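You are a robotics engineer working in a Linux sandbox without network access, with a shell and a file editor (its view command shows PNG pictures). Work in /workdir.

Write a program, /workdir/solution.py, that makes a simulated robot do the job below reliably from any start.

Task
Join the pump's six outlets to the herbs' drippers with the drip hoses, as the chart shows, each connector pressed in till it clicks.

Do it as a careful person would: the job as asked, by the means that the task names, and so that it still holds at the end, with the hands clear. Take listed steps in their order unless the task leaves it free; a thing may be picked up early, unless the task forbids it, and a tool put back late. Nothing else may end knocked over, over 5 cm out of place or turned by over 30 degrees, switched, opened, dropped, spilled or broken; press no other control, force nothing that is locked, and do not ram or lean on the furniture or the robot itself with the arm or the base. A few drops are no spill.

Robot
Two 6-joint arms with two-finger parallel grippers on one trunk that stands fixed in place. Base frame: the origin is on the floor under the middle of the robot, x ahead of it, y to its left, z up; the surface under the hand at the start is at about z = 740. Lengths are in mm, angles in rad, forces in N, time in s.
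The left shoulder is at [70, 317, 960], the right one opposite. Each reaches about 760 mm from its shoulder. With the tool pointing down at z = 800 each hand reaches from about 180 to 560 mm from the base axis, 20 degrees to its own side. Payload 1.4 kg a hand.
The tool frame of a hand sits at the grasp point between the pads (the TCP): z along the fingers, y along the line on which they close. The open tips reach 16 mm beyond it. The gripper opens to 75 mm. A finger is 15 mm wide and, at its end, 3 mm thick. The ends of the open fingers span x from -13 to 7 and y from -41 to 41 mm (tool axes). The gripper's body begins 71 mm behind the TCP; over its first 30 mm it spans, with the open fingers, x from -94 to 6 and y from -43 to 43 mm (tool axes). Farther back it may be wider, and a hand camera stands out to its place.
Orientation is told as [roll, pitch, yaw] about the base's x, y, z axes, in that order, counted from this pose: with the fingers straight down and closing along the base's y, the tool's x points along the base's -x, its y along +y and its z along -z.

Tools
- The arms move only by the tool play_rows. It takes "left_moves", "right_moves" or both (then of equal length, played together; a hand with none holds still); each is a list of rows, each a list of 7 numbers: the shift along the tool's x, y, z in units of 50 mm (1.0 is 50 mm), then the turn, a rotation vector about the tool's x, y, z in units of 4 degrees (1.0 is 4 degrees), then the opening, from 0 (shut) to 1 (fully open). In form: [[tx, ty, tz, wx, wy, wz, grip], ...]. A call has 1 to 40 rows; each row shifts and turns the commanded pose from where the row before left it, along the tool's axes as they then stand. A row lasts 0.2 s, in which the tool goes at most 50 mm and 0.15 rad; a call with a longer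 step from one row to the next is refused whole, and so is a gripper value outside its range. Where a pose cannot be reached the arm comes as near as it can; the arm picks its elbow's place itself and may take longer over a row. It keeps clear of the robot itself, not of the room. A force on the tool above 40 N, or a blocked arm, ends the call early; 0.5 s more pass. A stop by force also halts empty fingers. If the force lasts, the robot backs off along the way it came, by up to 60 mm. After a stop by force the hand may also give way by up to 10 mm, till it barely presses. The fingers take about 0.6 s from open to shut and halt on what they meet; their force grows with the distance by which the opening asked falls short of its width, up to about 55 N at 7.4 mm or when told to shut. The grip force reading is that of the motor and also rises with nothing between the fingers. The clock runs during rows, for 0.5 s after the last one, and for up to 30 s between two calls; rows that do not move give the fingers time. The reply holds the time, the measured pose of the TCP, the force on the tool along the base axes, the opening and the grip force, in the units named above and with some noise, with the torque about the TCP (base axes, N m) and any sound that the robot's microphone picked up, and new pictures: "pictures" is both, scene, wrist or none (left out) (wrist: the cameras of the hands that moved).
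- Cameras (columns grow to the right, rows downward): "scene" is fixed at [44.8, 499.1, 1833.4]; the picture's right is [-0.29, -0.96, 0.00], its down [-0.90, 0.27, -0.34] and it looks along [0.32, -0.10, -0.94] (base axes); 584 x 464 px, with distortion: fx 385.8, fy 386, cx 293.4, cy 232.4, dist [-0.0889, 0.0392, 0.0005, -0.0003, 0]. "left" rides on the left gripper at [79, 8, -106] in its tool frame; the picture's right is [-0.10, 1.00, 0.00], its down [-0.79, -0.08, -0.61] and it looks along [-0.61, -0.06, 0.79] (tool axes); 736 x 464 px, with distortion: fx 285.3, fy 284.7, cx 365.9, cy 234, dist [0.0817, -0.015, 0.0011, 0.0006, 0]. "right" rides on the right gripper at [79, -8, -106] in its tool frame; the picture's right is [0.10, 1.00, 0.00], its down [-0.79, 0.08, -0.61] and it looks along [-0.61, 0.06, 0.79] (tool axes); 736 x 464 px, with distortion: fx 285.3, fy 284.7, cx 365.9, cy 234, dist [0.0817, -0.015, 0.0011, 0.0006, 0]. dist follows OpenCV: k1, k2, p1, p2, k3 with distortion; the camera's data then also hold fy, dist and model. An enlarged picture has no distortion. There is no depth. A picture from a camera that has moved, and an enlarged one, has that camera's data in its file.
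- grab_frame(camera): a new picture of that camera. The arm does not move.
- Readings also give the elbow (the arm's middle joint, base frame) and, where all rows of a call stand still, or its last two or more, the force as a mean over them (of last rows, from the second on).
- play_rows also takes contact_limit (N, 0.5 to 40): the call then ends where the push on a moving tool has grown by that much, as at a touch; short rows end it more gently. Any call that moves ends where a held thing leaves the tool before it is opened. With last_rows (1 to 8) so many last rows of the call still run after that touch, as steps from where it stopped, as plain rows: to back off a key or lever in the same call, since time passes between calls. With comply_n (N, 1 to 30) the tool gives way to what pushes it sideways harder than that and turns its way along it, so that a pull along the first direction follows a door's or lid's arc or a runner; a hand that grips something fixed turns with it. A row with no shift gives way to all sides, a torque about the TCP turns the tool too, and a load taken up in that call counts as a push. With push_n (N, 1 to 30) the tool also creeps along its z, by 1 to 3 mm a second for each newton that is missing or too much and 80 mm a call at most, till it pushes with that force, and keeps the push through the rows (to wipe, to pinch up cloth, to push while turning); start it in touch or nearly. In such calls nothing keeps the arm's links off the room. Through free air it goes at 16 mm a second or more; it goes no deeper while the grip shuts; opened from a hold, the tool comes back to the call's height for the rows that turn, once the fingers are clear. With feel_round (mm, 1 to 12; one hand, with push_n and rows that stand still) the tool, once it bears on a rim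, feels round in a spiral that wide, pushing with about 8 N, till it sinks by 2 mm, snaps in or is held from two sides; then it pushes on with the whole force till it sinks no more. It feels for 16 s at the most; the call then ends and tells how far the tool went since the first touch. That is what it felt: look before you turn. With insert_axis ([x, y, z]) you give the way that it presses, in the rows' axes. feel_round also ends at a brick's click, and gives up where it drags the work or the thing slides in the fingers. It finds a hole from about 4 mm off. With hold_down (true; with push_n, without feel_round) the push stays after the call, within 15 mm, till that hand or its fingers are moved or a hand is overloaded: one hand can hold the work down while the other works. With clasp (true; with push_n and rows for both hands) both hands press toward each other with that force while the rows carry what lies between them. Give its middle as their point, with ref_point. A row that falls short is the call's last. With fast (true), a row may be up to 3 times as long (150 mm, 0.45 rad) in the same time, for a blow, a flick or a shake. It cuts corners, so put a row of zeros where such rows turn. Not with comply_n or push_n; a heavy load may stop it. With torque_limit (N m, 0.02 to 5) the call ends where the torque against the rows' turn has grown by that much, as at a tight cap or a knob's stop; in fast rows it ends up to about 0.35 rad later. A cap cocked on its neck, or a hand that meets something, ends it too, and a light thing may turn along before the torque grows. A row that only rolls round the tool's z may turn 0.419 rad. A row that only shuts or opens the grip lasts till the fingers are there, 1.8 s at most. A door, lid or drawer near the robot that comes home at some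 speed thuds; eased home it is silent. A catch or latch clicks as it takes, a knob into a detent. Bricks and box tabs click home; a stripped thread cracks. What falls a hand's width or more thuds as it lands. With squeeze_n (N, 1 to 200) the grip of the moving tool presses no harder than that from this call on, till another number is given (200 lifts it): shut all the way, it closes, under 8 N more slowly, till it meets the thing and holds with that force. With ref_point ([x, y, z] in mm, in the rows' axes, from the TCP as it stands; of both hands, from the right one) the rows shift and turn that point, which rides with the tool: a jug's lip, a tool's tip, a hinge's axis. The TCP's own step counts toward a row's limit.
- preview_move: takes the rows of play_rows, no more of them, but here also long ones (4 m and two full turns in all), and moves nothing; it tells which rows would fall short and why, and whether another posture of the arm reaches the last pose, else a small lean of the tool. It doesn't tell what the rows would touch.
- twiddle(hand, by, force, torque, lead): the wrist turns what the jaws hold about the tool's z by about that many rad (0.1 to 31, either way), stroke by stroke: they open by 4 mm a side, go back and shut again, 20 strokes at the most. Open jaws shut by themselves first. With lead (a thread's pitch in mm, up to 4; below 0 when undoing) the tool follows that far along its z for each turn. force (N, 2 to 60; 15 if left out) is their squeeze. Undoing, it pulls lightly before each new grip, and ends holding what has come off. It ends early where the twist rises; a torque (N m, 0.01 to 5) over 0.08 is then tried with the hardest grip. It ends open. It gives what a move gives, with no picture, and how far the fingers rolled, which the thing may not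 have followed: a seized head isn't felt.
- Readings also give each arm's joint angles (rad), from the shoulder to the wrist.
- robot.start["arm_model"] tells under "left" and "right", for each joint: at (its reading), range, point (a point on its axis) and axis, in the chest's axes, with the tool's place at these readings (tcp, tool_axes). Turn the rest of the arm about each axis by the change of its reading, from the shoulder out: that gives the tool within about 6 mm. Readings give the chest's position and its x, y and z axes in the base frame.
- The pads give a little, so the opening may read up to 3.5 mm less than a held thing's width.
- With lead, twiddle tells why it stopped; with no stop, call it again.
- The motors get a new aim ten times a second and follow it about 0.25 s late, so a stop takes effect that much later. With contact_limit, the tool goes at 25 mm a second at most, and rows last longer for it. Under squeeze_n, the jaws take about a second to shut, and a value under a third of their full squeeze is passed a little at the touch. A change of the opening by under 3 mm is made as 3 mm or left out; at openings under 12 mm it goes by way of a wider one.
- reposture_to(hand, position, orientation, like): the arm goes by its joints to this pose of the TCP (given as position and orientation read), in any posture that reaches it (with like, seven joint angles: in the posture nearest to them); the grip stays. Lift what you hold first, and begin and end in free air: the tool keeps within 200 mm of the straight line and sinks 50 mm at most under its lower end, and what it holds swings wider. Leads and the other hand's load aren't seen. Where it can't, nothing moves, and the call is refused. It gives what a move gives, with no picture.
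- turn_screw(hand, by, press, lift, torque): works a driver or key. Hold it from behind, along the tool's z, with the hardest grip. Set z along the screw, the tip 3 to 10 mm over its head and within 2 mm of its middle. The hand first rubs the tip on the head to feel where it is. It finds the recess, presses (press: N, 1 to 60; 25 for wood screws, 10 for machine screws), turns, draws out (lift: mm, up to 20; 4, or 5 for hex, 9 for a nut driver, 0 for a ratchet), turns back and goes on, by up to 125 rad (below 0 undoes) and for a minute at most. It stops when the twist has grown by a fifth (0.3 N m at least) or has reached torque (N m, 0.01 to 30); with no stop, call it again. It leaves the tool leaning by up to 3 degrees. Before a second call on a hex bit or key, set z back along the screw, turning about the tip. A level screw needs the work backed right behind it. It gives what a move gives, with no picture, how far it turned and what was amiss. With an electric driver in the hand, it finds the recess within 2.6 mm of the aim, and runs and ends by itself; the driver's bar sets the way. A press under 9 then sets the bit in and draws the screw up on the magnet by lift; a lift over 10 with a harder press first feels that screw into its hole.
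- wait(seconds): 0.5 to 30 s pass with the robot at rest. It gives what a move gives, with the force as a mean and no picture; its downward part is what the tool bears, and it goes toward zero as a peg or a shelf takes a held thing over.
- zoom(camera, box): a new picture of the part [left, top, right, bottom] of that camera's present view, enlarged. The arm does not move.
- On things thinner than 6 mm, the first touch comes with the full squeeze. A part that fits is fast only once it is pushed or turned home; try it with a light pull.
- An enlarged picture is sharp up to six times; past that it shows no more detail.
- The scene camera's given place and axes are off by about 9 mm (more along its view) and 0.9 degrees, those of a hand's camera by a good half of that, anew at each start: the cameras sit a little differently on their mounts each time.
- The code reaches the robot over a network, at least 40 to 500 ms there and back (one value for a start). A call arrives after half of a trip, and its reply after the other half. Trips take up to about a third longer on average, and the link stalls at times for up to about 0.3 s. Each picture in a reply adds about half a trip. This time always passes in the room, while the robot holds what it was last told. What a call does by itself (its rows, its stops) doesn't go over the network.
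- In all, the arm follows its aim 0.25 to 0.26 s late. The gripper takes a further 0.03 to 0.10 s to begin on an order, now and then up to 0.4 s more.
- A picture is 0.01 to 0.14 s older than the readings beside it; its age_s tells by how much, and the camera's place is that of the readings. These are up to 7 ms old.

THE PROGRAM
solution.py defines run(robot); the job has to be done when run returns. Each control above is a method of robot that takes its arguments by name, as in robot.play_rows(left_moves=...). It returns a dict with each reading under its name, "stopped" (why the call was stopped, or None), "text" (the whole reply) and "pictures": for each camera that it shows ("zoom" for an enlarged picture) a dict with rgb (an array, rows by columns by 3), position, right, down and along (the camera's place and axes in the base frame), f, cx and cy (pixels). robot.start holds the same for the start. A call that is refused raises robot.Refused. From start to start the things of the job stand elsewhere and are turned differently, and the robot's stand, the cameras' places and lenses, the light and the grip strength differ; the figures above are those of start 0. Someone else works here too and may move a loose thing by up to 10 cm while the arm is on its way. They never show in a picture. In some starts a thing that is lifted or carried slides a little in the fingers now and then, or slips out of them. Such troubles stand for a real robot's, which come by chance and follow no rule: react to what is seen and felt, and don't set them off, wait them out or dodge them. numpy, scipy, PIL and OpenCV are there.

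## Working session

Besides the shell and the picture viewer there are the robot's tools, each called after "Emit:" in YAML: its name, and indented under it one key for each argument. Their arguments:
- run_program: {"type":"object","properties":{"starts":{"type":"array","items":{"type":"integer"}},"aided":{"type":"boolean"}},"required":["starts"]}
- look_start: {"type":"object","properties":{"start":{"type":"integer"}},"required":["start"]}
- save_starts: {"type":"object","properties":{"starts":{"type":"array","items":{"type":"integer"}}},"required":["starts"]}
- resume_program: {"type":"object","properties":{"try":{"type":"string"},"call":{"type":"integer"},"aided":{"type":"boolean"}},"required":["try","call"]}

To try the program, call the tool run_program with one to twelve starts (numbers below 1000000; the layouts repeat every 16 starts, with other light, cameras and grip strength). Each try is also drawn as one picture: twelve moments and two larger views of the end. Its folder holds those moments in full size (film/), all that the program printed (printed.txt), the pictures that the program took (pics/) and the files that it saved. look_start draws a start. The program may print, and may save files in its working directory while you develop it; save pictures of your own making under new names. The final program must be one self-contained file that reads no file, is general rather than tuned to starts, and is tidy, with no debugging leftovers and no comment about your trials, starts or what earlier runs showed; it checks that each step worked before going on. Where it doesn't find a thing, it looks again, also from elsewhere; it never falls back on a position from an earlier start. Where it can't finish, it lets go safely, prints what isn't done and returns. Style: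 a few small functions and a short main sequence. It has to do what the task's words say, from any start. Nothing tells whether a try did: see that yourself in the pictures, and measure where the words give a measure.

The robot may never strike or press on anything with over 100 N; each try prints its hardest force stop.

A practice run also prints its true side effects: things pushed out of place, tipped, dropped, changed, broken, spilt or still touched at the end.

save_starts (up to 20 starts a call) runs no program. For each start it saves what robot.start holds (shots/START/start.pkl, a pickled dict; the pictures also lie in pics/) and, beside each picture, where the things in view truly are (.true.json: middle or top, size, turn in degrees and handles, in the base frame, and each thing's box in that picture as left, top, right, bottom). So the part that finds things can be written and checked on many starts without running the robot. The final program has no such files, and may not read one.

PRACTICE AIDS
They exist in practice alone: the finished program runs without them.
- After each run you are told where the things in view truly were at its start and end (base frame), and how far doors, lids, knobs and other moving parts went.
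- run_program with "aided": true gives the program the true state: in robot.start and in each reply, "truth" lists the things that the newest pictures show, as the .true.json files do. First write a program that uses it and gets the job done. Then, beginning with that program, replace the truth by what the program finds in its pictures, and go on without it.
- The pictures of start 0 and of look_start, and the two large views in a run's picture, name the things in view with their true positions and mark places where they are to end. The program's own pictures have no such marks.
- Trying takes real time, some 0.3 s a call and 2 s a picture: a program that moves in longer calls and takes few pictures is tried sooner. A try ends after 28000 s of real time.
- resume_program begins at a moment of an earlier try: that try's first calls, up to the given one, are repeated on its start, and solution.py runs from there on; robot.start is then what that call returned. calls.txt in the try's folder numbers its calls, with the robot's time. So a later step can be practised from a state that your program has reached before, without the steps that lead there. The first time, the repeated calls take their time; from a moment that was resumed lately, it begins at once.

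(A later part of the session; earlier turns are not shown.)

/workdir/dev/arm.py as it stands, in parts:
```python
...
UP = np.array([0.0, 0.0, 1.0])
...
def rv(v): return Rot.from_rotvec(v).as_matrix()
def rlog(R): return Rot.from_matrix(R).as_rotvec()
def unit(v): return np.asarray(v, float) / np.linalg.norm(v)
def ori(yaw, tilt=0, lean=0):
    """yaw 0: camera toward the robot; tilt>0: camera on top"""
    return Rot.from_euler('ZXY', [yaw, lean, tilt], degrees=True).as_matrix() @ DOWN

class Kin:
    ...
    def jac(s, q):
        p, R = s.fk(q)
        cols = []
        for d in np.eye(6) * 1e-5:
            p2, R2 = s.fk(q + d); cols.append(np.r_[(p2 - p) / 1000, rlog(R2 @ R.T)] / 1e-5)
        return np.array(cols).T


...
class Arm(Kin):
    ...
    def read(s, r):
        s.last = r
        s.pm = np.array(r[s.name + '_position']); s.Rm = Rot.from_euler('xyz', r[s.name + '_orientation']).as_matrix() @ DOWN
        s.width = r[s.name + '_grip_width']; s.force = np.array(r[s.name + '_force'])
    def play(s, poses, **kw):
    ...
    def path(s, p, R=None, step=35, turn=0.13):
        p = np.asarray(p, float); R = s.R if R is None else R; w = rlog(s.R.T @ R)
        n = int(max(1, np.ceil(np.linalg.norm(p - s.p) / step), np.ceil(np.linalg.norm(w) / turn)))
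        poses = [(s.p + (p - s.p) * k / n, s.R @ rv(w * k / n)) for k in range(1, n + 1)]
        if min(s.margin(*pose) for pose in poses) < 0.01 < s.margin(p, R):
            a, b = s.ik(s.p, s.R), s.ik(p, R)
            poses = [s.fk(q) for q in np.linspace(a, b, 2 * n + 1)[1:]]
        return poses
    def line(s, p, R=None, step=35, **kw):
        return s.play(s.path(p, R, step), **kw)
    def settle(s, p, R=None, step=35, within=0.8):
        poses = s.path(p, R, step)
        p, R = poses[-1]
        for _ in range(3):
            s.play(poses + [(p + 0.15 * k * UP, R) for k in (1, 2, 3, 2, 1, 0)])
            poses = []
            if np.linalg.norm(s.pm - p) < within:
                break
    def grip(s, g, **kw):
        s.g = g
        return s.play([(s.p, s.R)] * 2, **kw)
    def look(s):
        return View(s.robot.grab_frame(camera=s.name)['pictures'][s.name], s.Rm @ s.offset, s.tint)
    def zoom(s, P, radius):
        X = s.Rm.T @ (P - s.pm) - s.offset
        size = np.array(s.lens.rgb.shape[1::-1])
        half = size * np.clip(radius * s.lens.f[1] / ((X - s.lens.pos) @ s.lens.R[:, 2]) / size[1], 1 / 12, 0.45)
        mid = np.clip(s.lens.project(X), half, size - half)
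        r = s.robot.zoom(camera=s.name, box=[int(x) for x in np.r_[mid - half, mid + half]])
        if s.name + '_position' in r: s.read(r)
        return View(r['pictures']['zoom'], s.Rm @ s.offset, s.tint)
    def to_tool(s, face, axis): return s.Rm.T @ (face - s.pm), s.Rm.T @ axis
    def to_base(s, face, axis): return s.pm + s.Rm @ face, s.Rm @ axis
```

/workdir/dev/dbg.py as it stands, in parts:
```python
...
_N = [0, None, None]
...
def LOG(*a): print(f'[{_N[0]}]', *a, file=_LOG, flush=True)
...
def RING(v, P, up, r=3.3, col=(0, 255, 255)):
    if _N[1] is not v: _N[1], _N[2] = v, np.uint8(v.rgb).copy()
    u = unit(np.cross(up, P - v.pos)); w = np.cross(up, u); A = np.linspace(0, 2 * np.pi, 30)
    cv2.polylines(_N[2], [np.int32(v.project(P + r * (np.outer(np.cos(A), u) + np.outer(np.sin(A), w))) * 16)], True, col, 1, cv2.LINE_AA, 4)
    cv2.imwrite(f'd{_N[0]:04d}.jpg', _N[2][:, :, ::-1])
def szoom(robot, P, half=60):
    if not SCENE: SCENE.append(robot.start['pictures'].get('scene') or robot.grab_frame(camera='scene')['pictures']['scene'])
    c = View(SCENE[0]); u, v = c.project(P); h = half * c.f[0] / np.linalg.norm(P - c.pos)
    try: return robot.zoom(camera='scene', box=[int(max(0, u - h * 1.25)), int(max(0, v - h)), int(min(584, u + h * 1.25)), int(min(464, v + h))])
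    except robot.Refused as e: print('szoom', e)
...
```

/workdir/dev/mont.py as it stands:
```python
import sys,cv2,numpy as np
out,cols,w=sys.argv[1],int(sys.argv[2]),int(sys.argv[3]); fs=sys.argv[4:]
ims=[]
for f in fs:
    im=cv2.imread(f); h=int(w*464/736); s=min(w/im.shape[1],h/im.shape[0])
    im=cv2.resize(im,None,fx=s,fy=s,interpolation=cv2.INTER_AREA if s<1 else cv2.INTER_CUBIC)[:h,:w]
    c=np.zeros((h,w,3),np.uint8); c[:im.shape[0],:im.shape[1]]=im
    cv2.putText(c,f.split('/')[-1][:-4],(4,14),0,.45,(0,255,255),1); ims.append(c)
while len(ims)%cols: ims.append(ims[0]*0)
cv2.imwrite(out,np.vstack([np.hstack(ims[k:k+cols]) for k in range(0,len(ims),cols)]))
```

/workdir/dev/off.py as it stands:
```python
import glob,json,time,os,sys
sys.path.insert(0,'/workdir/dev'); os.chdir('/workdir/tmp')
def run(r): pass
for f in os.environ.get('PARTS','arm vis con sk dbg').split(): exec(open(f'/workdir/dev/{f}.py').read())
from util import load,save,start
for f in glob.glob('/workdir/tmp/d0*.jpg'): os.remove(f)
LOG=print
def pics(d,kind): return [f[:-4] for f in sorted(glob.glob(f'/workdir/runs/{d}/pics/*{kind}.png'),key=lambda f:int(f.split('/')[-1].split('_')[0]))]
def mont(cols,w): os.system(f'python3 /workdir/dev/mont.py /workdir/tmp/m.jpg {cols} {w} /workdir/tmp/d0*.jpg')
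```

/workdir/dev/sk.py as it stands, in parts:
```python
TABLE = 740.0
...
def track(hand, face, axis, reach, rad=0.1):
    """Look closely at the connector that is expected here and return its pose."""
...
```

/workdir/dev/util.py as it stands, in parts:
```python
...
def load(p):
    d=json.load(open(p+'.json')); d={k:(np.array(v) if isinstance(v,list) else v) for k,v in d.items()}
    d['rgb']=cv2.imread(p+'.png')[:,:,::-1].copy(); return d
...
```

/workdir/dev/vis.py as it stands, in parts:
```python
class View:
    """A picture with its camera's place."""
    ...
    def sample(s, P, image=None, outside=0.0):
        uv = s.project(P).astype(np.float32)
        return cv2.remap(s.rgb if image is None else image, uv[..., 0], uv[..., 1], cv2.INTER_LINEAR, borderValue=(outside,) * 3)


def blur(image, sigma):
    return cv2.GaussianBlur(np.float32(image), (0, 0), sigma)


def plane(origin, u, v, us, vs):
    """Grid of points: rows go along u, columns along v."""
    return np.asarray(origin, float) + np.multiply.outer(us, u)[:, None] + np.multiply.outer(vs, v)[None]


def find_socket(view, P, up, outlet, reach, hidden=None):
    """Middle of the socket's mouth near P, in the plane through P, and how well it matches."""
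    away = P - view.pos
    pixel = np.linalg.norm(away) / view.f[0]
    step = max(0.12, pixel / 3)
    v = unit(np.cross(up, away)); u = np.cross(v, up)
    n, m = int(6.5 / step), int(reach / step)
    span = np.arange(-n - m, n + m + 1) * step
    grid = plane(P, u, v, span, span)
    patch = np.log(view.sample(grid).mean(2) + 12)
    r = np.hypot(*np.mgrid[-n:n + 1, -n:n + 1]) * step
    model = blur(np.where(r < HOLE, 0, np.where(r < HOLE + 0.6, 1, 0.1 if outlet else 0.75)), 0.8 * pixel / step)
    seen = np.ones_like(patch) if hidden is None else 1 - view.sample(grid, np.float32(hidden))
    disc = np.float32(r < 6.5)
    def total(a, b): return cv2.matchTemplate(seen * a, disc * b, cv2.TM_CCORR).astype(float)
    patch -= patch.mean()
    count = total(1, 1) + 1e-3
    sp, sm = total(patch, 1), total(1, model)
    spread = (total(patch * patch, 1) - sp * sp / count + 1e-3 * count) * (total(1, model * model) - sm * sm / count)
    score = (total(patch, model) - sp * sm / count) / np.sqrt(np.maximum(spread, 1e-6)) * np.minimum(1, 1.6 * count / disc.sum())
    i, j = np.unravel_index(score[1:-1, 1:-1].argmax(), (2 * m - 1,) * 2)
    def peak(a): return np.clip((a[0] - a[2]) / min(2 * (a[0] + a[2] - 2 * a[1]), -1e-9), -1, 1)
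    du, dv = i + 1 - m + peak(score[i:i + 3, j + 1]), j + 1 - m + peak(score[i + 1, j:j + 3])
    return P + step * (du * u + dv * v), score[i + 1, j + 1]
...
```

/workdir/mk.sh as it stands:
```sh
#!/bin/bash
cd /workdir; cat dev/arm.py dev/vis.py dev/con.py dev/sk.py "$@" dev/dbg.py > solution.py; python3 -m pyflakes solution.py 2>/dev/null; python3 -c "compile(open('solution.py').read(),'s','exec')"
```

View /workdir/tmp/m.jpg

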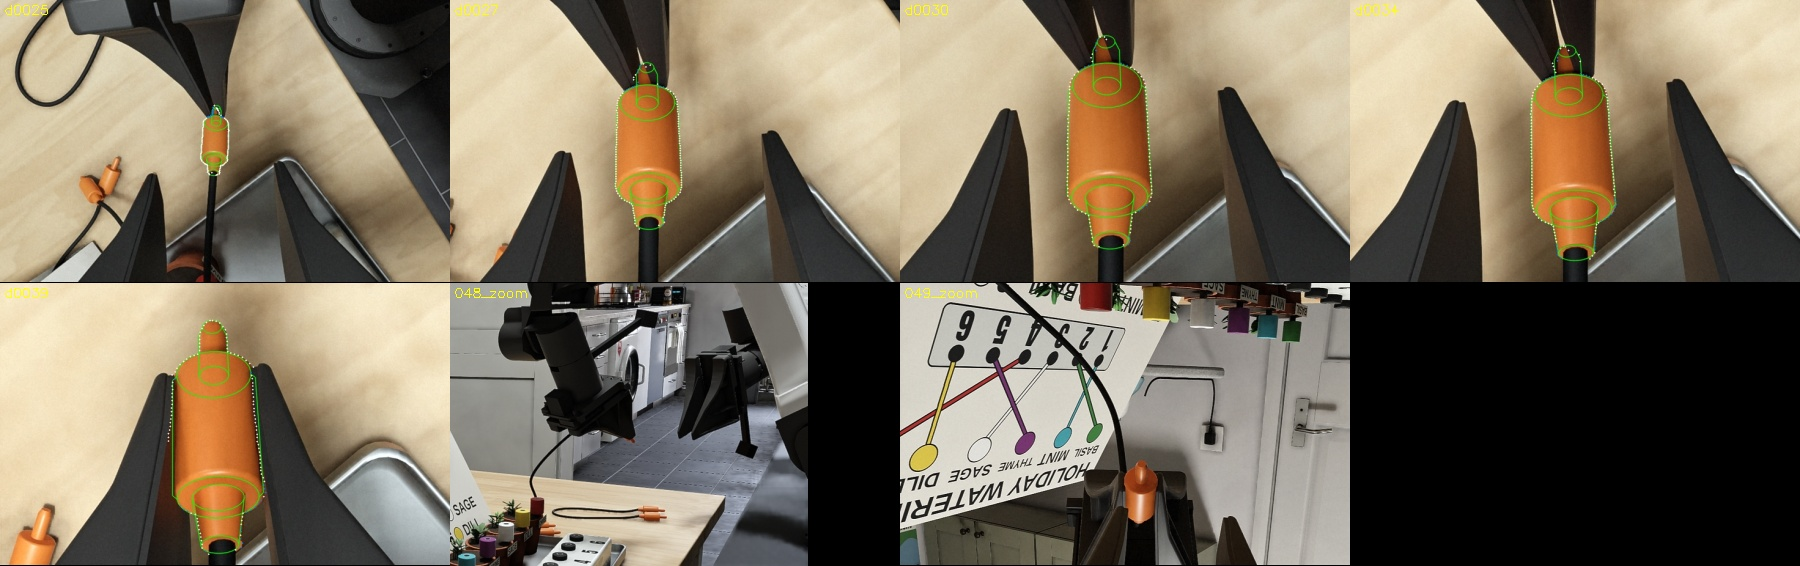

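```bash
cd /workdir
python3 - <<'EOF'
s=open('dev/vis.py').read()
s=s[:s.index('def find_socket')].rstrip()+'\n'
open('dev/vis.py','w').write(s)
EOF
cat > dev/tray.py <<'EOF'


# Mouths of the six outlets and the six drippers, each from left to right, in the planter's frame (back, left, up).
SOCKETS = np.array([(0, 100 - 40 * k, 0) for k in range(6)] + [(73.5, 165 - 66 * k, 21.5) for k in range(6)])


def find_pump(view):
    """Rough pose of the planter from the row of six dark outlets, and how clear the row is."""
    xs, ys = np.arange(140, 520), np.arange(40, 620)
    grey = blur(np.log(view.sample(plane((0, 0, TABLE + 56), *np.eye(3)[:2], xs, ys)).max(2) + 10), 1.5)
    r = np.hypot(*np.mgrid[-15:16, -15:16])
    spot = cv2.erode(grey, np.uint8(np.abs(r - 14) < 0.6)) - cv2.dilate(grey, np.uint8(r < 5))
    spot = cv2.dilate(np.clip(spot, 0, 0.4) + 0.05 * spot, np.ones((3, 3)))
    best = 0, None, None
    for yaw in np.radians(np.arange(-30, 31, 1.5)):
        for size in np.arange(0.88, 1.13, 0.03):
            steps = np.int32(np.round(size * SOCKETS[:6] @ rv(yaw * UP).T))
            score = sum(np.roll(spot, -step[:2], (0, 1)) for step in steps) / 6
            i, j = np.unravel_index(score.argmax(), score.shape)
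            if score[i, j] > best[0]:
                best = score[i, j], view.pos + ([xs[i], ys[j], TABLE + 56] - view.pos) / size, rv(yaw * UP)
    return best


def find_socket(view, P, R, outlet, reach, hidden=None):
    """Middle of the socket's mouth near P, in the plane through P, and how well it matches."""
    pixel = 1 / view.scale(P)
    step = max(0.12, pixel / 3)
    n, m = int(6.5 / step), int(reach / step) + 1
    span = np.arange(-n - m, n + m + 1) * step
    grid = plane(P, R[:, 0], R[:, 1], span, span)
    patch = np.log(view.sample(grid).mean(2) + 12)
    r = np.hypot(*np.mgrid[-n:n + 1, -n:n + 1]) * step
    model = blur(np.where(r < 2.9, 0, np.where(r < 3.65, 1, 0.2 if outlet else 0.75)), 0.9 * pixel / step)
    seen = np.ones_like(patch) if hidden is None else 1 - view.sample(grid, np.float32(hidden))
    disc = np.float32(r < 6.5)
    def total(a, b): return cv2.matchTemplate(seen * a, disc * b, cv2.TM_CCORR).astype(float)
    patch -= patch.mean()
    count = total(1, 1) + 1e-3
    sp, sm = total(patch, 1), total(1, model)
    spread = (total(patch * patch, 1) - sp * sp / count + 1e-3 * count) * (total(1, model * model) - sm * sm / count)
    score = (total(patch, model) - sp * sm / count) / np.sqrt(np.maximum(spread, 1e-6)) * np.minimum(1, 1.6 * count / disc.sum())
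    i, j = np.unravel_index(score[1:-1, 1:-1].argmax(), (2 * m - 1,) * 2)
    def peak(a): return np.clip((a[0] - a[2]) / min(2 * (a[0] + a[2] - 2 * a[1]), -1e-9), -1, 1)
    return P + step * R @ [i + 1 - m + peak(score[i:i + 3, j + 1]), j + 1 - m + peak(score[i + 1, j:j + 3]), 0], score[i + 1, j + 1]


def fit_planter(view, p, R, reach):
    """Refine the planter's pose on the mouths in view; also gives the sockets that agree."""
    x = np.zeros(6)
    def places(x): return p + x[:3] + SOCKETS @ (rv(x[3:] / 200) @ R).T
    for reach in (reach, 2.5):
        marks = [find_socket(view, P, rv(x[3:] / 200) @ R, k < 6, reach) for k, P in enumerate(places(x))]
        seen = np.nonzero([score > 0.55 for _, score in marks])[0]
        rays = np.array([unit(P - view.pos) for P, _ in marks])
        def miss(x): return np.cross(places(x) - view.pos, rays)[seen]
        for scale in (3, 0.3):
            x = least_squares(lambda x: np.r_[miss(x).ravel(), x / 100], x, loss='cauchy', f_scale=scale).x
    view.dbg = marks, seen, np.linalg.norm(miss(x), axis=1)
    return p + x[:3], rv(x[3:] / 200) @ R, seen[np.linalg.norm(miss(x), axis=1) < 1]
EOF
sed -i 's/con.py dev\/sk.py/con.py dev\/tray.py dev\/sk.py/' mk.sh; sed -i 's/arm vis con sk dbg/arm vis con tray sk dbg/' dev/off.py
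cat > dev/t6.py <<'EOF'
exec(open('/workdir/dev/off.py').read())
for i in (0,1,6,7,8,9,11,12):
    v=View(load(pics(f'009_start{i}','left')[1])); _N[0]+=1; t=time.time()
    sc,p,R=find_pump(v); print(i,round(sc,2),p,np.degrees(rlog(R)))
    p,R,ok=fit_planter(v,p,R,8); print('  ',p,np.degrees(rlog(R)),ok,np.array([m[1] for m in v.dbg[0]]),v.dbg[2],round(time.time()-t,1))
    for P in p+SOCKETS@R.T: RING(v,P,R[:,2],8)
mont(4,450)
EOF
python3 dev/t6.py
```

```text
0 0.44 [314.17 329.07 775.86] [ 0.  0. -6.]
   [310.91 328.65 784.93] [ 0.53 -0.77 -5.4 ] [ 0  1  2  3  4  5  6  7  8  9 10 11] [0.91 0.92 0.79 0.81 0.86 0.86 0.87 0.95 0.92 0.97 0.96 0.87] [0.12 0.05 0.1  0.16 0.03 0.05 0.05 0.03 0.24 0.08 0.07 0.06] 0.2
1 0.44 [353. 241. 796.] [0.  0.  7.5]
   [355.67 239.42 795.08] [-1.45 -1.87  5.86] [ 0  1  2  3  4  5  6  7  8  9 10 11] [0.88 0.91 0.89 0.9  0.91 0.89 0.88 0.96 0.88 0.97 0.97 0.87] [0.15 0.14 0.05 0.07 0.03 0.18 0.06 0.02 0.06 0.08 0.06 0.06] 0.2
6 0.21 [483.32 259.5  829.64] [0. 0. 0.]
   [485.19 259.56 832.31] [ 0.12 -0.22 -0.08] [8] [0.1  0.08 0.12 0.04 0.06 0.07 0.03 0.03 0.59 0.   0.06 0.09] [0.] 0.2
7 0.1 [387.61 327.15 829.83] [0.  0.  1.5]
   [348.25 327.5  862.58] [-3.82 -2.24 -2.16] [6 7 8] [0.18 0.16 0.18 0.17 0.03 0.04 0.76 0.66 0.63 0.01 0.26 0.18] [0.05 0.1  0.05] 0.2
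8 0.44 [303.21 348.61 786.22] [ 0.   0.  -4.5]
   [299.96 348.5  796.5 ] [-1.51 -2.   -4.27] [ 0  1  2  3  4  5  6  7  8  9 10 11] [0.89 0.87 0.9  0.8  0.83 0.82 0.9  0.96 0.92 0.99 0.98 0.92] [0.07 0.08 0.04 0.03 0.02 0.03 0.06 0.07 0.02 0.08 0.05 0.03] 0.2
9 0.19 [486.87 321.54 822.12] [0. 0. 3.]
   [485.44 319.39 820.5 ] [0.14 0.13 2.71] [9] [0.16 0.19 0.21 0.13 0.18 0.06 0.01 0.03 0.13 0.65 0.07 0.14] [0.] 0.2
11 0.44 [312.43 330.08 786.2 ] [0.  0.  1.5]
   [308.58 329.53 797.07] [ 1.4  -4.62  2.23] [ 0  1  2  3  4  5  6  7  8  9 10 11] [0.89 0.87 0.82 0.83 0.83 0.83 0.9  0.97 0.9  0.99 0.98 0.9 ] [0.03 0.04 0.12 0.06 0.04 0.05 0.05 0.07 0.08 0.03 0.1  0.14] 0.2
12 0.44 [325.93 269.22 786.21] [0.  0.  1.5]
   [329.39 268.57 783.74] [-2.74  1.03  1.09] [ 0  1  2  3  4  5  6  7  8  9 10 11] [0.91 0.88 0.88 0.86 0.88 0.9  0.91 0.96 0.93 0.98 0.97 0.86] [0.04 0.2  0.07 0.04 0.04 0.04 0.01 0.11 0.16 0.1  0.04 0.04] 0.2
```

View /workdir/tmp/m.jpg

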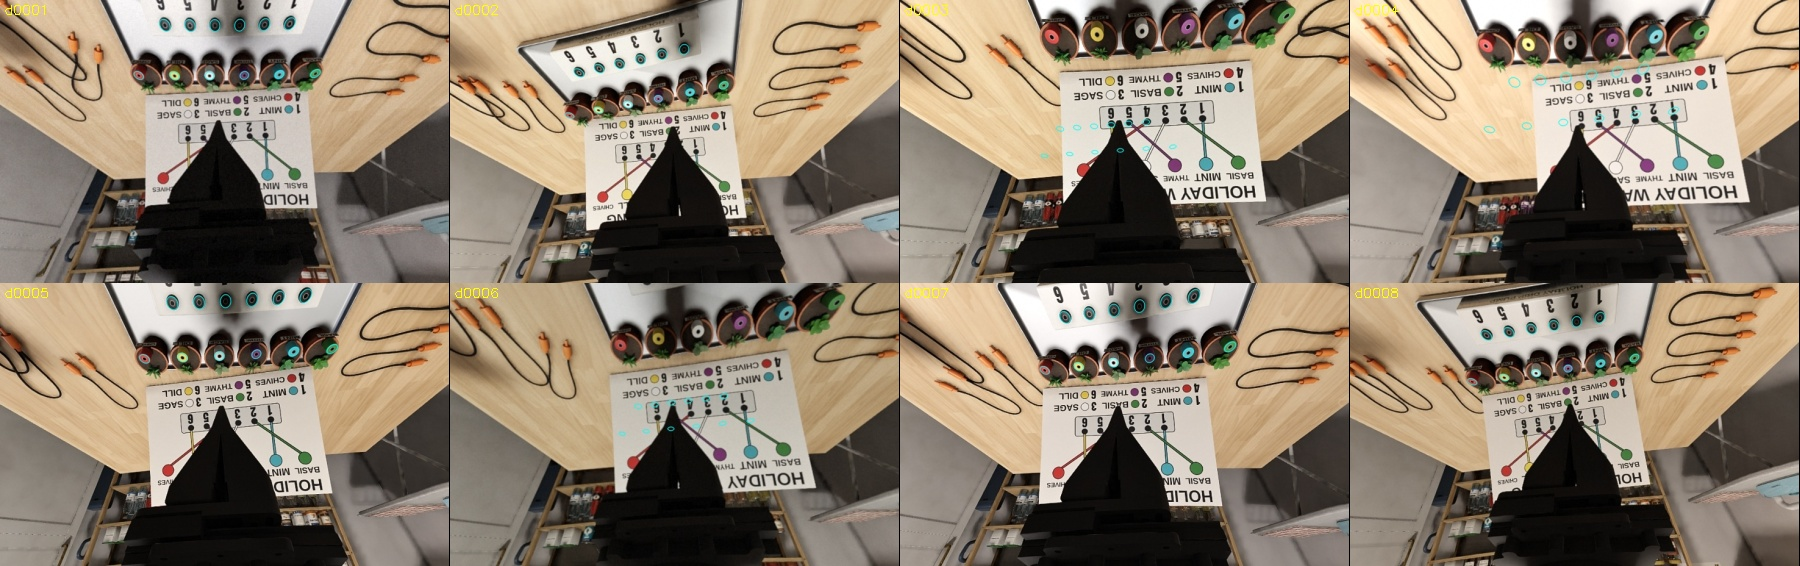

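```bash
cd /workdir && cat > dev/t7.py <<'EOF'
exec(open('/workdir/dev/off.py').read())
data=[]
for f in pics('003_start3','left')[:8]+pics('008_start3','left')[1:]+[pics(f'009_start{i}','left')[1] for i in (0,1,8,11,12)]+[pics(f'009_start{i}','right')[0] for i in (0,1,8,11,12)]:
    v=View(load(f))
    sc,p,R=find_pump(v)
    if p is None: continue
    p,R,ok=fit_planter(v,p,R,8); p,R,ok=fit_planter(v,p,R,4); print(f[14:],round(sc,2),v.pos.round(),p,np.degrees(rlog(R)),len(ok),np.median(v.dbg[2]).round(2))
    if len(ok)>=9: data.append((v,p,R,ok,np.array([unit(m[0]-v.pos) for m in v.dbg[0]])))
def res(x):
    S=np.array([(0, 100 - 40 * k, 0) for k in range(6)] + [(x[0], x[1]+x[2] *(2.5- k), x[3]) for k in range(6)])
    return np.concatenate([np.cross(p+z[:3]+S@(rv(z[3:]/200)@R).T-v.pos,rays)[ok].ravel() for (v,p,R,ok,rays),z in zip(data,x[4:].reshape(-1,6))])
s=least_squares(res,np.r_[73.5,0,66,21.5,np.zeros(6*len(data))],loss='cauchy',f_scale=.1); print(s.x[:4],np.sqrt(np.diag(np.linalg.inv(s.jac.T@s.jac)))[:4]*.08)
EOF
python3 dev/t7.py
```

```text
003_start3/pics/000_left 0.37 [  96.  537. 1084.] [339.54 226.99 803.46] [ 0.8  -2.06  1.52] 2 0.0
003_start3/pics/001_left 0.32 [ 334.  339. 1075.] [344.03 285.53 807.95] [1.35 0.81 2.83] 10 0.03
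003_start3/pics/003_left 0.37 [ 338.  408. 1018.] [349.64 241.37 807.46] [0.96 0.01 2.62] 5 0.02
003_start3/pics/005_left 0.35 [ 339.  259. 1020.] [350.42 288.57 809.34] [2.   0.46 2.87] 10 0.02
003_start3/pics/008_left 0.44 [213. 336. 941.] [348.03 283.06 793.23] [1.04 0.64 3.38] 11 0.06
003_start3/pics/010_left 0.34 [300. 528. 970.] [347.85 275.7  812.44] [-0.76  1.28  2.38] 12 0.08
003_start3/pics/012_left 0.23 [298. 104. 974.] [349.59 187.66 846.43] [-7.34  4.99 -2.32] 3 0.0
008_start3/pics/001_left 0.45 [ 197.  338. 1085.] [341.54 285.96 796.18] [1.46 0.68 3.09] 11 0.12
008_start3/pics/003_left 0.22 [ 212.  340. 1062.] [343.27 165.83 792.25] [ 1.81 -7.9   1.75] 3 0.73
008_start3/pics/005_left 0.1 [ 248.  340. 1000.] [534.4  388.11 778.45] [-0.42  0.42 -1.33] 2 0.0
008_start3/pics/008_left 0.45 [249. 386. 924.] [350.2  281.84 795.91] [1.07 0.96 3.05] 10 0.06
009_start0/pics/007_left 0.44 [ 195.  328. 1112.] [310.91 328.65 784.93] [ 0.53 -0.77 -5.4 ] 12 0.06
009_start1/pics/007_left 0.44 [ 196.  329. 1110.] [355.67 239.42 795.07] [-1.45 -1.88  5.86] 12 0.06
009_start8/pics/007_left 0.44 [ 196.  328. 1112.] [299.96 348.5  796.49] [-1.51 -2.   -4.28] 12 0.04
009_start11/pics/007_left 0.44 [ 198.  327. 1113.] [308.59 329.53 797.06] [ 1.4  -4.63  2.23] 12 0.06
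009_start12/pics/007_left 0.44 [ 195.  329. 1112.] [329.39 268.57 783.75] [-2.74  1.03  1.09] 12 0.04
009_start0/pics/000_right 0.45 [ 191.   20. 1084.] [312.04 301.66 788.08] [-3.23 -0.12 -4.06] 10 0.08
009_start1/pics/000_right 0.44 [ 194.  -16. 1085.] [366.9  218.97 771.25] [-3.5  -0.37  5.59] 11 0.08
009_start8/pics/000_right 0.37 [ 192.   -8. 1084.] [302.42 331.81 776.  ] [-3.92 -1.94 -4.51] 9 0.06
009_start11/pics/000_right 0.38 [ 191.   30. 1084.] [286.32 321.31 800.42] [-0.07 -1.26  4.75] 9 0.05
009_start12/pics/000_right 0.0 [ 231. -369. 1082.] [382.18 677.55 757.  ] [  0.   0. -30.] 0 nan
[73.61 -0.01 66.05 21.15] [ 315.45    0.03    0.02 1097.6 ]
numpy/_core/fromnumeric.py:3860: RuntimeWarning: Mean of empty slice.
  return _methods._mean(a, axis=axis, dtype=dtype,
numpy/_core/_methods.py:144: RuntimeWarning: invalid value encountered in scalar divide
  ret = ret.dtype.type(ret / rcount)
```

```bash
cd /workdir && cat >> dev/sk.py <<'EOF'


def upright(hand, up, yaw):
    """Orientation in which the held connector points straight down."""
    axis = hand.held[1]
    R = ori(yaw, -np.degrees(np.arctan2(axis[0], axis[2])))
    return rv(np.cross(R @ axis, -up)) @ R
EOF
cat > dev/e9.py <<'EOF'


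def run(robot):
    left, right = Arm(robot, 'left'), Arm(robot, 'right')
    left.offset = np.array([1.52, .58, 8.44]); left.g = 0
    left.held = np.array([2.78, -0.26, 20.75]), unit([0.3, 0, 0.95])
    left.line((300, 60, 1000), ori(30, -10))
    left.line((320, 283, 900), ori(0, -18))
    v = left.look(); _, p, R = find_pump(v); p, R, ok = fit_planter(v, p, R, 8); LOG(p, np.degrees(rlog(R)), ok)
    k = 2
    for h in (15, 4, 4):
        up = R[:, 2]; Rt = upright(left, up, 0); tip = left.held[0] + 11 * left.held[1]
        left.settle(p + R @ SOCKETS[k] + h * up - Rt @ tip, Rt)
        v = left.look(); p, R, ok = fit_planter(v, p, R, 10); LOG(p, np.degrees(rlog(R)), ok)
        left.held = left.to_tool(*track(left, *left.to_base(*left.held), 3)); LOG('held', left.held)
    S = p + R @ SOCKETS[k]; up = R[:, 2]; tip = left.held[0] + 11 * left.held[1]
    for h in (1.5, -4, -8, -11, -14, -17, -20, -23):
        r = left.line(S + h * up - Rt @ tip, Rt, step=1.5)
        LOG(h, 'tip rel', R.T @ (left.pm + left.Rm @ tip - S))
        if h in (-4, -11, -17, -23) or r['stopped']:
            szoom(robot, S + 10 * up, 25)
            f, a = track(left, *left.to_base(*left.held), 3); LOG(left.to_tool(f, a))
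        if r['stopped']: break
    left.line(S - 11 * up - Rt @ tip)
    left.grip(26); szoom(robot, S + 10 * up, 25)
    left.line(left.p + 40 * up); left.zoom(S, 40); szoom(robot, S + 50 * up, 120)
EOF
./mk.sh dev/e9.py
```

```text
(no output)
```

Emit:
resume_program:
  try: "012_start3"
  call: 39
  aided: true

```text
start 3: the program ran to its end; ended at 84 s after 29 calls; force stops 0; side effects: dp hose6 b is still touched; dp hose6 is still touched; picture: runs/013_start3/film.png
truly, at the start (base frame, mm): drip hose middle [426.0, -112.0, 742.0]; hose connector middle [342.0, -157.0, 747.0], turned 104.0 degrees; hose connector middle [331.0, -118.0, 747.0], turned -72.0 degrees; drip hose middle [427.0, 619.0, 744.0]; hose connector middle [386.0, 705.0, 747.0], turned 11.0 degrees; hose connector middle [424.0, 715.0, 747.0], turned 15.0 degrees; drip hose middle [482.0, 613.0, 742.0]; hose connector middle [460.0, 706.0, 747.0], turned -2.0 degrees; hose connector middle [500.0, 706.0, 747.0], turned -177.0 degrees; drip hose middle [556.0, 624.0, 742.0]; hose connector middle [534.0, 716.0, 747.0], turned -1.0 degrees; hose connector middle [574.0, 717.0, 747.0], turned -176.0 degrees; drip hose middle [547.0, 64.0, 745.0]; hose connector middle [475.0, 3.0, 747.0], turned -60.0 degrees; hose connector middle [454.0, 37.0, 747.0], turned 123.0 degrees; drip hose middle [590.0, -178.0, 742.0]
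truly, at the end (base frame, mm): drip hose middle [426.0, -112.0, 743.0]; hose connector middle [342.0, -157.0, 747.0], turned 88.0 degrees; hose connector middle [331.0, -118.0, 747.0], turned -57.0 degrees; drip hose middle [427.0, 619.0, 744.0]; hose connector middle [386.0, 705.0, 747.0], turned 11.0 degrees; hose connector middle [424.0, 715.0, 747.0], turned 15.0 degrees; drip hose middle [482.0, 613.0, 742.0]; hose connector middle [460.0, 706.0, 747.0], turned -2.0 degrees; hose connector middle [500.0, 706.0, 747.0], turned -177.0 degrees; drip hose middle [556.0, 624.0, 742.0]; hose connector middle [534.0, 716.0, 747.0], turned -1.0 degrees; hose connector middle [574.0, 717.0, 747.0], turned -176.0 degrees; drip hose middle [547.0, 64.0, 745.0]; hose connector middle [473.0, 5.0, 747.0], turned -61.0 degrees; hose connector middle [451.0, 42.0, 747.0], turned 118.0 degrees; drip hose middle [410.0, 240.0, 821.0]
^^^
  File "solution.py", line 392, in track
    raise Trouble('a connector is not where it was')
<run_path>.Trouble: a connector is not where it was
```

```bash
cd /workdir && cat runs/013_start3/log.txt | head -70 | cut -c1-220; python3 dev/mont.py tmp/m.jpg 4 450 $(ls runs/013_start*/d*.jpg | head -3 | tail -1) $(ls runs/013_start3/pics/*.png | tail -11)
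```

```text
[3] L t 55.0 7 cmd [ 300.   60. 1000.] err [ 1.3 -0.9 -1.1] [-0.1  0.   0.3] F [-0.4  0.1 -1.2] w 12.7  
[4] L t 57.3 8 cmd [320. 283. 900.] err [ 0.5  1.8 -0.1] [-0.   0.   0.3] F [ 1.8 -0.6  0.4] w 12.7  
[5] [348.75 287.61 786.87] [1.72 0.45 3.26] [ 0  1  2  3  4  5  6  7  8 10 11]
[6] L t 60.2 9 cmd [344.4 306.4 834.1] err [-0.9 -0.1 -0.9] [-0.4  0.2  0.5] F [1.6 0.3 0. ] w 12.7  
[7] L t 62.1 6 cmd [344.4 306.4 834.1] err [-0.9 -0.7 -1.3] [-0.3  0.1  0.3] F [ 0.9  0.  -0.7] w 12.7  
[8] L t 64.0 6 cmd [344.4 306.4 834.1] err [ 0.1  0.4 -0.2] [-0.3 -0.2  0.4] F [-0.8 -1.3  0. ] w 12.7  
[9] [353.05 285.77 788.02] [1.6  0.49 3.46] [ 0  1  2  3  4  5  6  7 10 11]
[10] fit [348.2  306.2  813.15] [-0.01  0.01 -1.  ] moved [ 0.23 -0.88 -0.1 ] 0.44
[10] held (array([ 2.59, -1.15, 20.89]), array([ 0.31, -0.01,  0.95]))
[11] L t 66.7 7 cmd [348.2 305.7 824.3] err [-0.5 -0.8 -0.1] [-0.1  0.1  0.1] F [-1.3 -0.3  0. ] w 12.7  
[12] L t 68.6 6 cmd [348.2 305.7 824.3] err [-0.5 -0.8 -0.1] [-0.1  0.1  0.1] F [-1.6  0.1  0.6] w 12.7  
[13] L t 70.5 6 cmd [348.2 305.7 824.3] err [-0.1 -0.8 -0. ] [-0.1  0.1  0.1] F [-0.9  0.3  0.4] w 12.7  
[14] [353.64 284.73 788.29] [1.66 0.51 3.2 ] [ 0  1  3  4  5  6  7 10 11]
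[15] fit [351.51 304.47 803.57] [-0.02  0.03 -1.  ] moved [-0.33 -0.02  0.02] 0.59
[15] held (array([ 2.91, -1.16, 20.78]), array([ 0.32, -0.01,  0.95]))
[16] L t 73.2 7 cmd [349.1 304.7 824.6] err [-0.6 -0.4 -0.7] [-0.1  0.2  0.1] F [-1.  -0.3  0.7] w 12.7  
[17] L t 75.1 6 cmd [349.1 304.7 824.6] err [-0.7 -0.7 -0.8] [-0.1  0.2  0.1] F [-2.5  0.6  0.3] w 12.7  
[18] L t 77.0 6 cmd [349.1 304.7 824.6] err [-0.9 -0.2 -0.9] [-0.1  0.2  0.1] F [ 0.5 -0.6 -0.1] w 12.7  
[19] [353.82 285.82 788.33] [1.67 0.46 3.44] [ 0  1  2  3  4  5  6  7 10 11]
[20] fit [351.8  303.95 803.1 ] [-0.02  0.03 -1.  ] moved [ 0.08 -0.12  0.11] 0.49
[20] held (array([ 2.79, -1.28, 20.69]), array([ 0.32, -0.01,  0.95]))
[21] L t 78.7 2 cmd [349.1 305.9 822. ] err [-0.7 -0.2  0. ] [-0.1  0.1  0.3] F [ 0.7 -1.7  1.4] w 12.7  
[21] 1.5 tip rel [-0.8  -0.21  1.5 ]
[22] L t 80.2 4 cmd [349.1 306.1 816.5] err [0.5 0.  0.5] [-0.2 -0.3  0.3] F [ 0.  -0.7  3.4] w 12.7  
[22] -4 tip rel [ 0.68 -0.1  -3.47]
[25] fit [353.31 305.23 796.87] [ 0.08  0.02 -1.  ] moved [-0.07 -0.29  0.43] 0.46
[25] (array([ 2.72, -1.56, 20.25]), array([ 0.23, -0.01,  0.97]))
[26] L t 82.2 3 cmd [349.  306.2 812.5] err [1.1 0.1 1.2] [-0.2 -0.2  0.3] F [-2.  -1.1  8.3] w 12.7  
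[26] -8 tip rel [ 1.15 -0.02 -6.78]
[27] L t 83.3 2 cmd [349.  306.3 809.5] err [1.  0.1 2.3] [-0.2 -0.3  0.3] F [-4.8 -0.3 14.1] w 12.7  
[27] -11 tip rel [ 1.13  0.02 -8.67]
[29] fit [353.33 306.12 790.81] [-0.1   0.04 -0.99] moved [-0.45  0.29 -0.43] 0.32
[29] Traceback (most recent call last):
  File "solution.py", line 534, in run
    try: _run(Spy(robot))
         ~~~~^^^^^^^^^^^^
  File "solution.py", line 480, in run
    f, a = track(left, *left.to_base(*left.held), 3); LOG(left.to_tool(f, a))
           ~~~~~^^^^^^^^^^^^^^^^^^^^^^^^^^^^^^^^^^^^
  File "solution.py", line 392, in track
    raise Trouble('a connector is not where it was')
<run_path>.Trouble: a connector is not where it was
```

View /workdir/tmp/m.jpg

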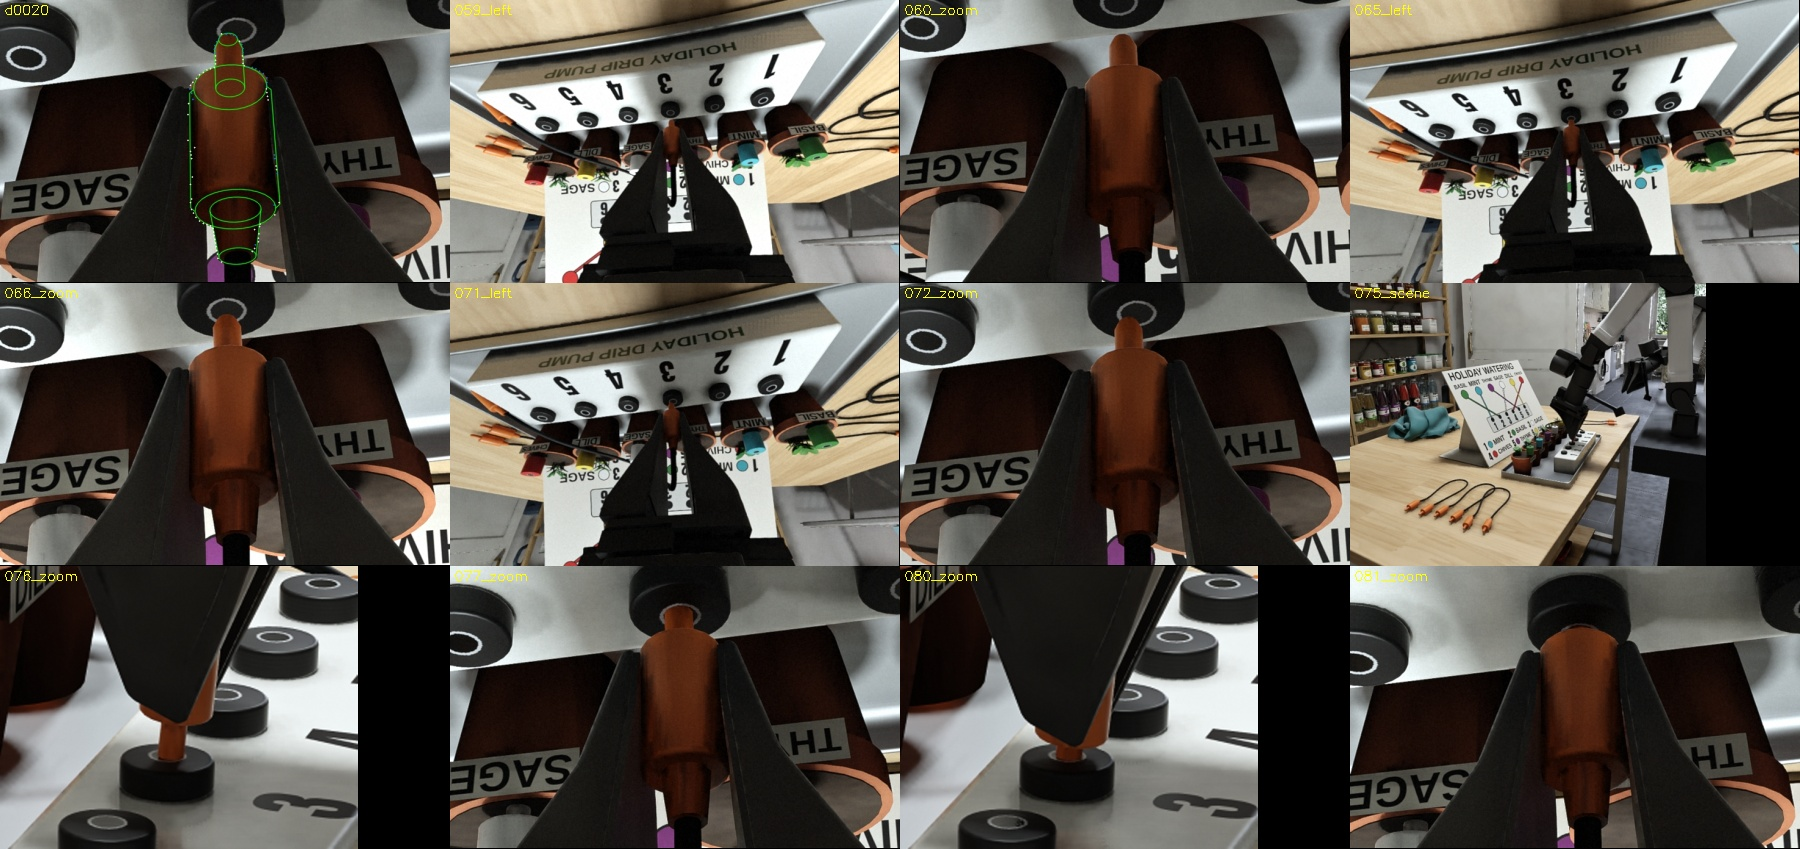

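```bash
cd /workdir && python3 - <<'EOF'
s=open('dev/e9.py').read()
s=s.replace("f, a = track(left, *left.to_base(*left.held), 3); LOG(left.to_tool(f, a))","left.zoom(S + 10 * up, 20)").replace("for h in (15, 4, 4)","for h in (15, 4)").replace("if h in (-4, -11, -17, -23)","if h in (-14, -17, -23)")
open('dev/e9.py','w').write(s)
EOF
./mk.sh dev/e9.py
```

```text
(no output)
```

Emit:
resume_program:
  try: "012_start3"
  call: 39
  aided: true

```text
start 3: the program ran to its end; ended at 82 s after 29 calls; force stops 2, the hardest at 46 N; side effects: none; picture: runs/014_start3/film.png
truly, at the start (base frame, mm): drip hose middle [426.0, -112.0, 742.0]; hose connector middle [342.0, -157.0, 747.0], turned 104.0 degrees; hose connector middle [331.0, -118.0, 747.0], turned -72.0 degrees; drip hose middle [427.0, 619.0, 744.0]; hose connector middle [386.0, 705.0, 747.0], turned 11.0 degrees; hose connector middle [424.0, 715.0, 747.0], turned 15.0 degrees; drip hose middle [482.0, 613.0, 742.0]; hose connector middle [460.0, 706.0, 747.0], turned -2.0 degrees; hose connector middle [500.0, 706.0, 747.0], turned -177.0 degrees; drip hose middle [556.0, 624.0, 742.0]; hose connector middle [534.0, 716.0, 747.0], turned -1.0 degrees; hose connector middle [574.0, 717.0, 747.0], turned -176.0 degrees; drip hose middle [547.0, 64.0, 745.0]; hose connector middle [475.0, 3.0, 747.0], turned -60.0 degrees; hose connector middle [454.0, 37.0, 747.0], turned 123.0 degrees; drip hose middle [590.0, -178.0, 742.0]
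truly, at the end (base frame, mm): drip hose middle [426.0, -112.0, 743.0]; hose connector middle [342.0, -157.0, 747.0], turned 88.0 degrees; hose connector middle [331.0, -118.0, 747.0], turned -57.0 degrees; drip hose middle [427.0, 619.0, 744.0]; hose connector middle [386.0, 705.0, 747.0], turned 11.0 degrees; hose connector middle [424.0, 715.0, 747.0], turned 15.0 degrees; drip hose middle [482.0, 613.0, 742.0]; hose connector middle [460.0, 706.0, 747.0], turned -2.0 degrees; hose connector middle [500.0, 706.0, 747.0], turned -177.0 degrees; drip hose middle [556.0, 624.0, 742.0]; hose connector middle [534.0, 716.0, 747.0], turned -1.0 degrees; hose connector middle [574.0, 717.0, 747.0], turned -176.0 degrees; drip hose middle [547.0, 64.0, 745.0]; hose connector middle [473.0, 5.0, 747.0], turned -61.0 degrees; hose connector middle [452.0, 41.0, 747.0], turned 119.0 degrees; drip hose middle [434.0, 234.0, 810.0]
```

```bash
cd /workdir && d=$(ls -d runs/0* | tail -1); echo $d; sed -n '/ 1.5 tip/,$p' $d/log.txt | cut -c1-260; python3 dev/mont.py tmp/m.jpg 4 400 $(ls $d/pics/*.png | tail -8)
```

```text
runs/014_start3
[16] 1.5 tip rel [-1.   -1.26  0.74]
[17] L t 73.8 4 cmd [349.1 304.9 816.2] err [-0.8 -0.5  2.4] [-0.3  0.2  0.2] F [-5.5  0.  17.7] w 12.7  
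[17] -4 tip rel [-1.   -0.51 -1.59]
[18] L t 75.0 3 cmd [349.1 305.  812.2] err [-2.2 -0.1  4. ] [-0.4  0.7  0.1] F [-4.6 -0.2 27.4] w 12.7  
[18] -8 tip rel [-2.64 -0.02 -4.05]
[19] L t 76.1 2 cmd [349.1 305.1 809.2] err [-2.7 -0.4  5.9] [-0.4  0.6  0.1] F [-7.3 -0.2 35.2] w 12.7  
[19] -11 tip rel [-3.07 -0.22 -5.14]
[20] L t 77.2 3 cmd [349.  305.2 806.2] err [-0.9 -0.7 12.4] [-0.4  0.2  0.1] F [-4.3  0.2 16.2] w 12.7 stopped in row 3 (left hand): the force on the tool passed its limit at 45 N (the readings are from after the stop); the commanded pose is now the mea ['sto
[20] -14 tip rel [-1.2  -0.43 -1.6 ]
[24] L t 79.1 1 cmd [349.1 305.1 809.2] err [-1.1 -0.4  9.2] [-0.1  0.2 -0. ] F [-3.3 -0.5 18.1] w 12.7 stopped in row 1 (left hand): the force on the tool passed its limit at 46 N (the readings are from after the stop); the commanded pose is now the mea ['sto
[25] L t 80.4 2 cmd [348.  304.7 818.4] err [-2.9 -0.1 -3.7] [0.2 0.6 0. ] F [-0.6  0.1  2. ] w 25.7  ['stops so far: 2, the hardest at 46 N']
[27] L t 81.7 2 cmd [348.4 303.6 858.4] err [-3.4 -0.5 -5.9] [ 0.2  0.7 -0.1] F [-1.3  0.6 -1.1] w 25.7  ['stops so far: 2, the hardest at 46 N']
```

View /workdir/tmp/m.jpg

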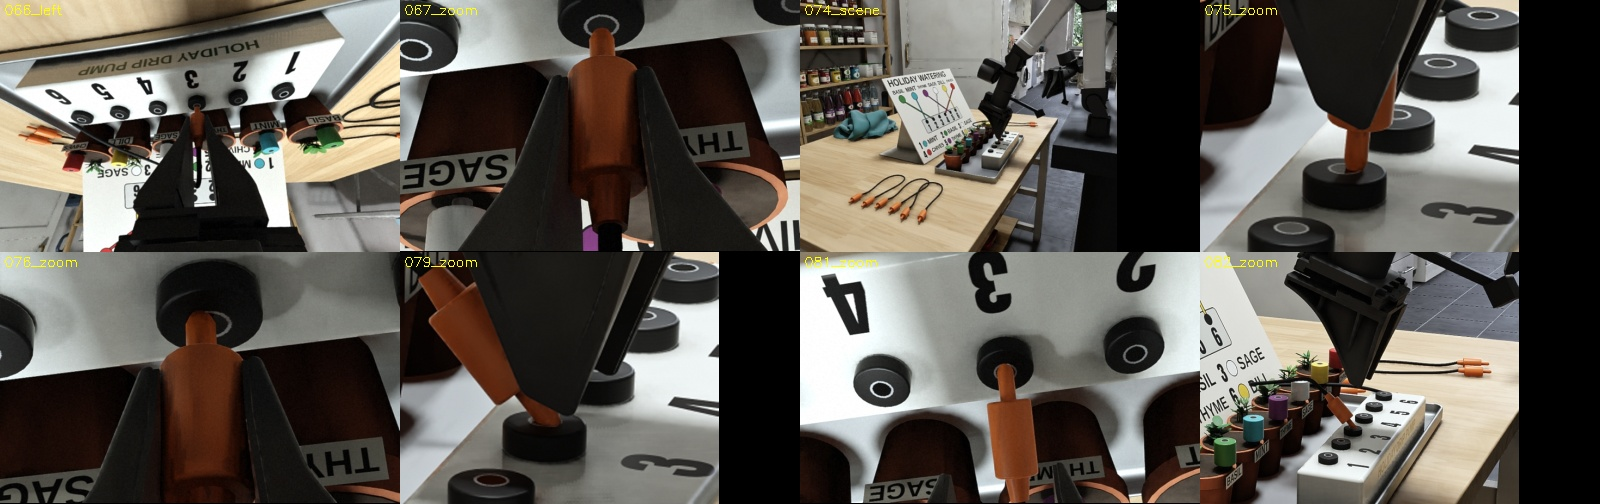

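```bash
cd /workdir
cat > dev/e10.py <<'EOF'


def run(robot):
    left, right = Arm(robot, 'left'), Arm(robot, 'right')
    left.offset = np.array([1.52, .58, 8.44]); left.g = 0
    left.held = np.array([2.78, -1.1, 20.75]), unit([0.31, -.01, 0.95])
    left.line((300, 60, 1000), ori(30, -10))
    left.line((320, 283, 900), ori(0, -18))
    p, R = np.array([353.7, 285.3, 788.3]), rv(np.radians([1.66, .5, 3.3]))
    up = R[:, 2]; Rt = upright(left, up, 0); tip = left.held[0] + 11 * left.held[1]
    P = p + R @ SOCKETS[2] - Rt @ tip
    rng = np.random.default_rng(0)
    for mode in range(4):
        for _ in range(4):
            left.line(P + 20 * up + rng.normal(0, 8, 3) * [1, 1, 0])
            Q = P + 5 * up; poses = left.path(Q, Rt, 8)
            if mode == 0: poses += [(Q + a * (-1) ** k * np.array([1, 1, .5]), Rt) for k, a in enumerate(np.linspace(3, 0, 12))]
            if mode == 1: poses += [(Q + a * np.array([np.cos(k * 1.57), np.sin(k * 1.57), 0]), Rt) for k, a in enumerate(np.linspace(3, 0, 20))]
            if mode == 2: poses += [(Q + a * np.array([np.cos(k * 1.57), np.sin(k * 1.57), 0]), Rt) for k, a in enumerate(np.linspace(1.5, 0, 16))]
            if mode == 3: poses = left.path(Q + 10 * up, Rt, 8) + [(Q + a * up, Rt) for a in np.linspace(10, 0, 16)]
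            left.play(poses); LOG('MODE', mode, left.pm - Q)
    for d in [(0, 0), (-2, 0), (2, 0), (0, 2), (-2, -2)]:
        left.line(left.p * [1, 1, 0] + [0, 0, P[2] + 4], step=3)
        left.settle(P + R @ [*d, 2], Rt, within=9); LOG('START', d, R.T @ (left.pm - P))
        r = left.play([(left.p, left.R)] * 2, push_n=9, feel_round=4, insert_axis=[float(x) for x in left.held[1]])
        LOG('END', R.T @ (left.pm - P)); szoom(robot, P - 20 * up, 25)
        left.play([(left.p, left.R)] * 2); LOG('STILL', R.T @ (left.pm - P))
        left.p, left.R = left.pm, left.Rm
EOF
./mk.sh dev/e10.py
```

```text
(no output)
```

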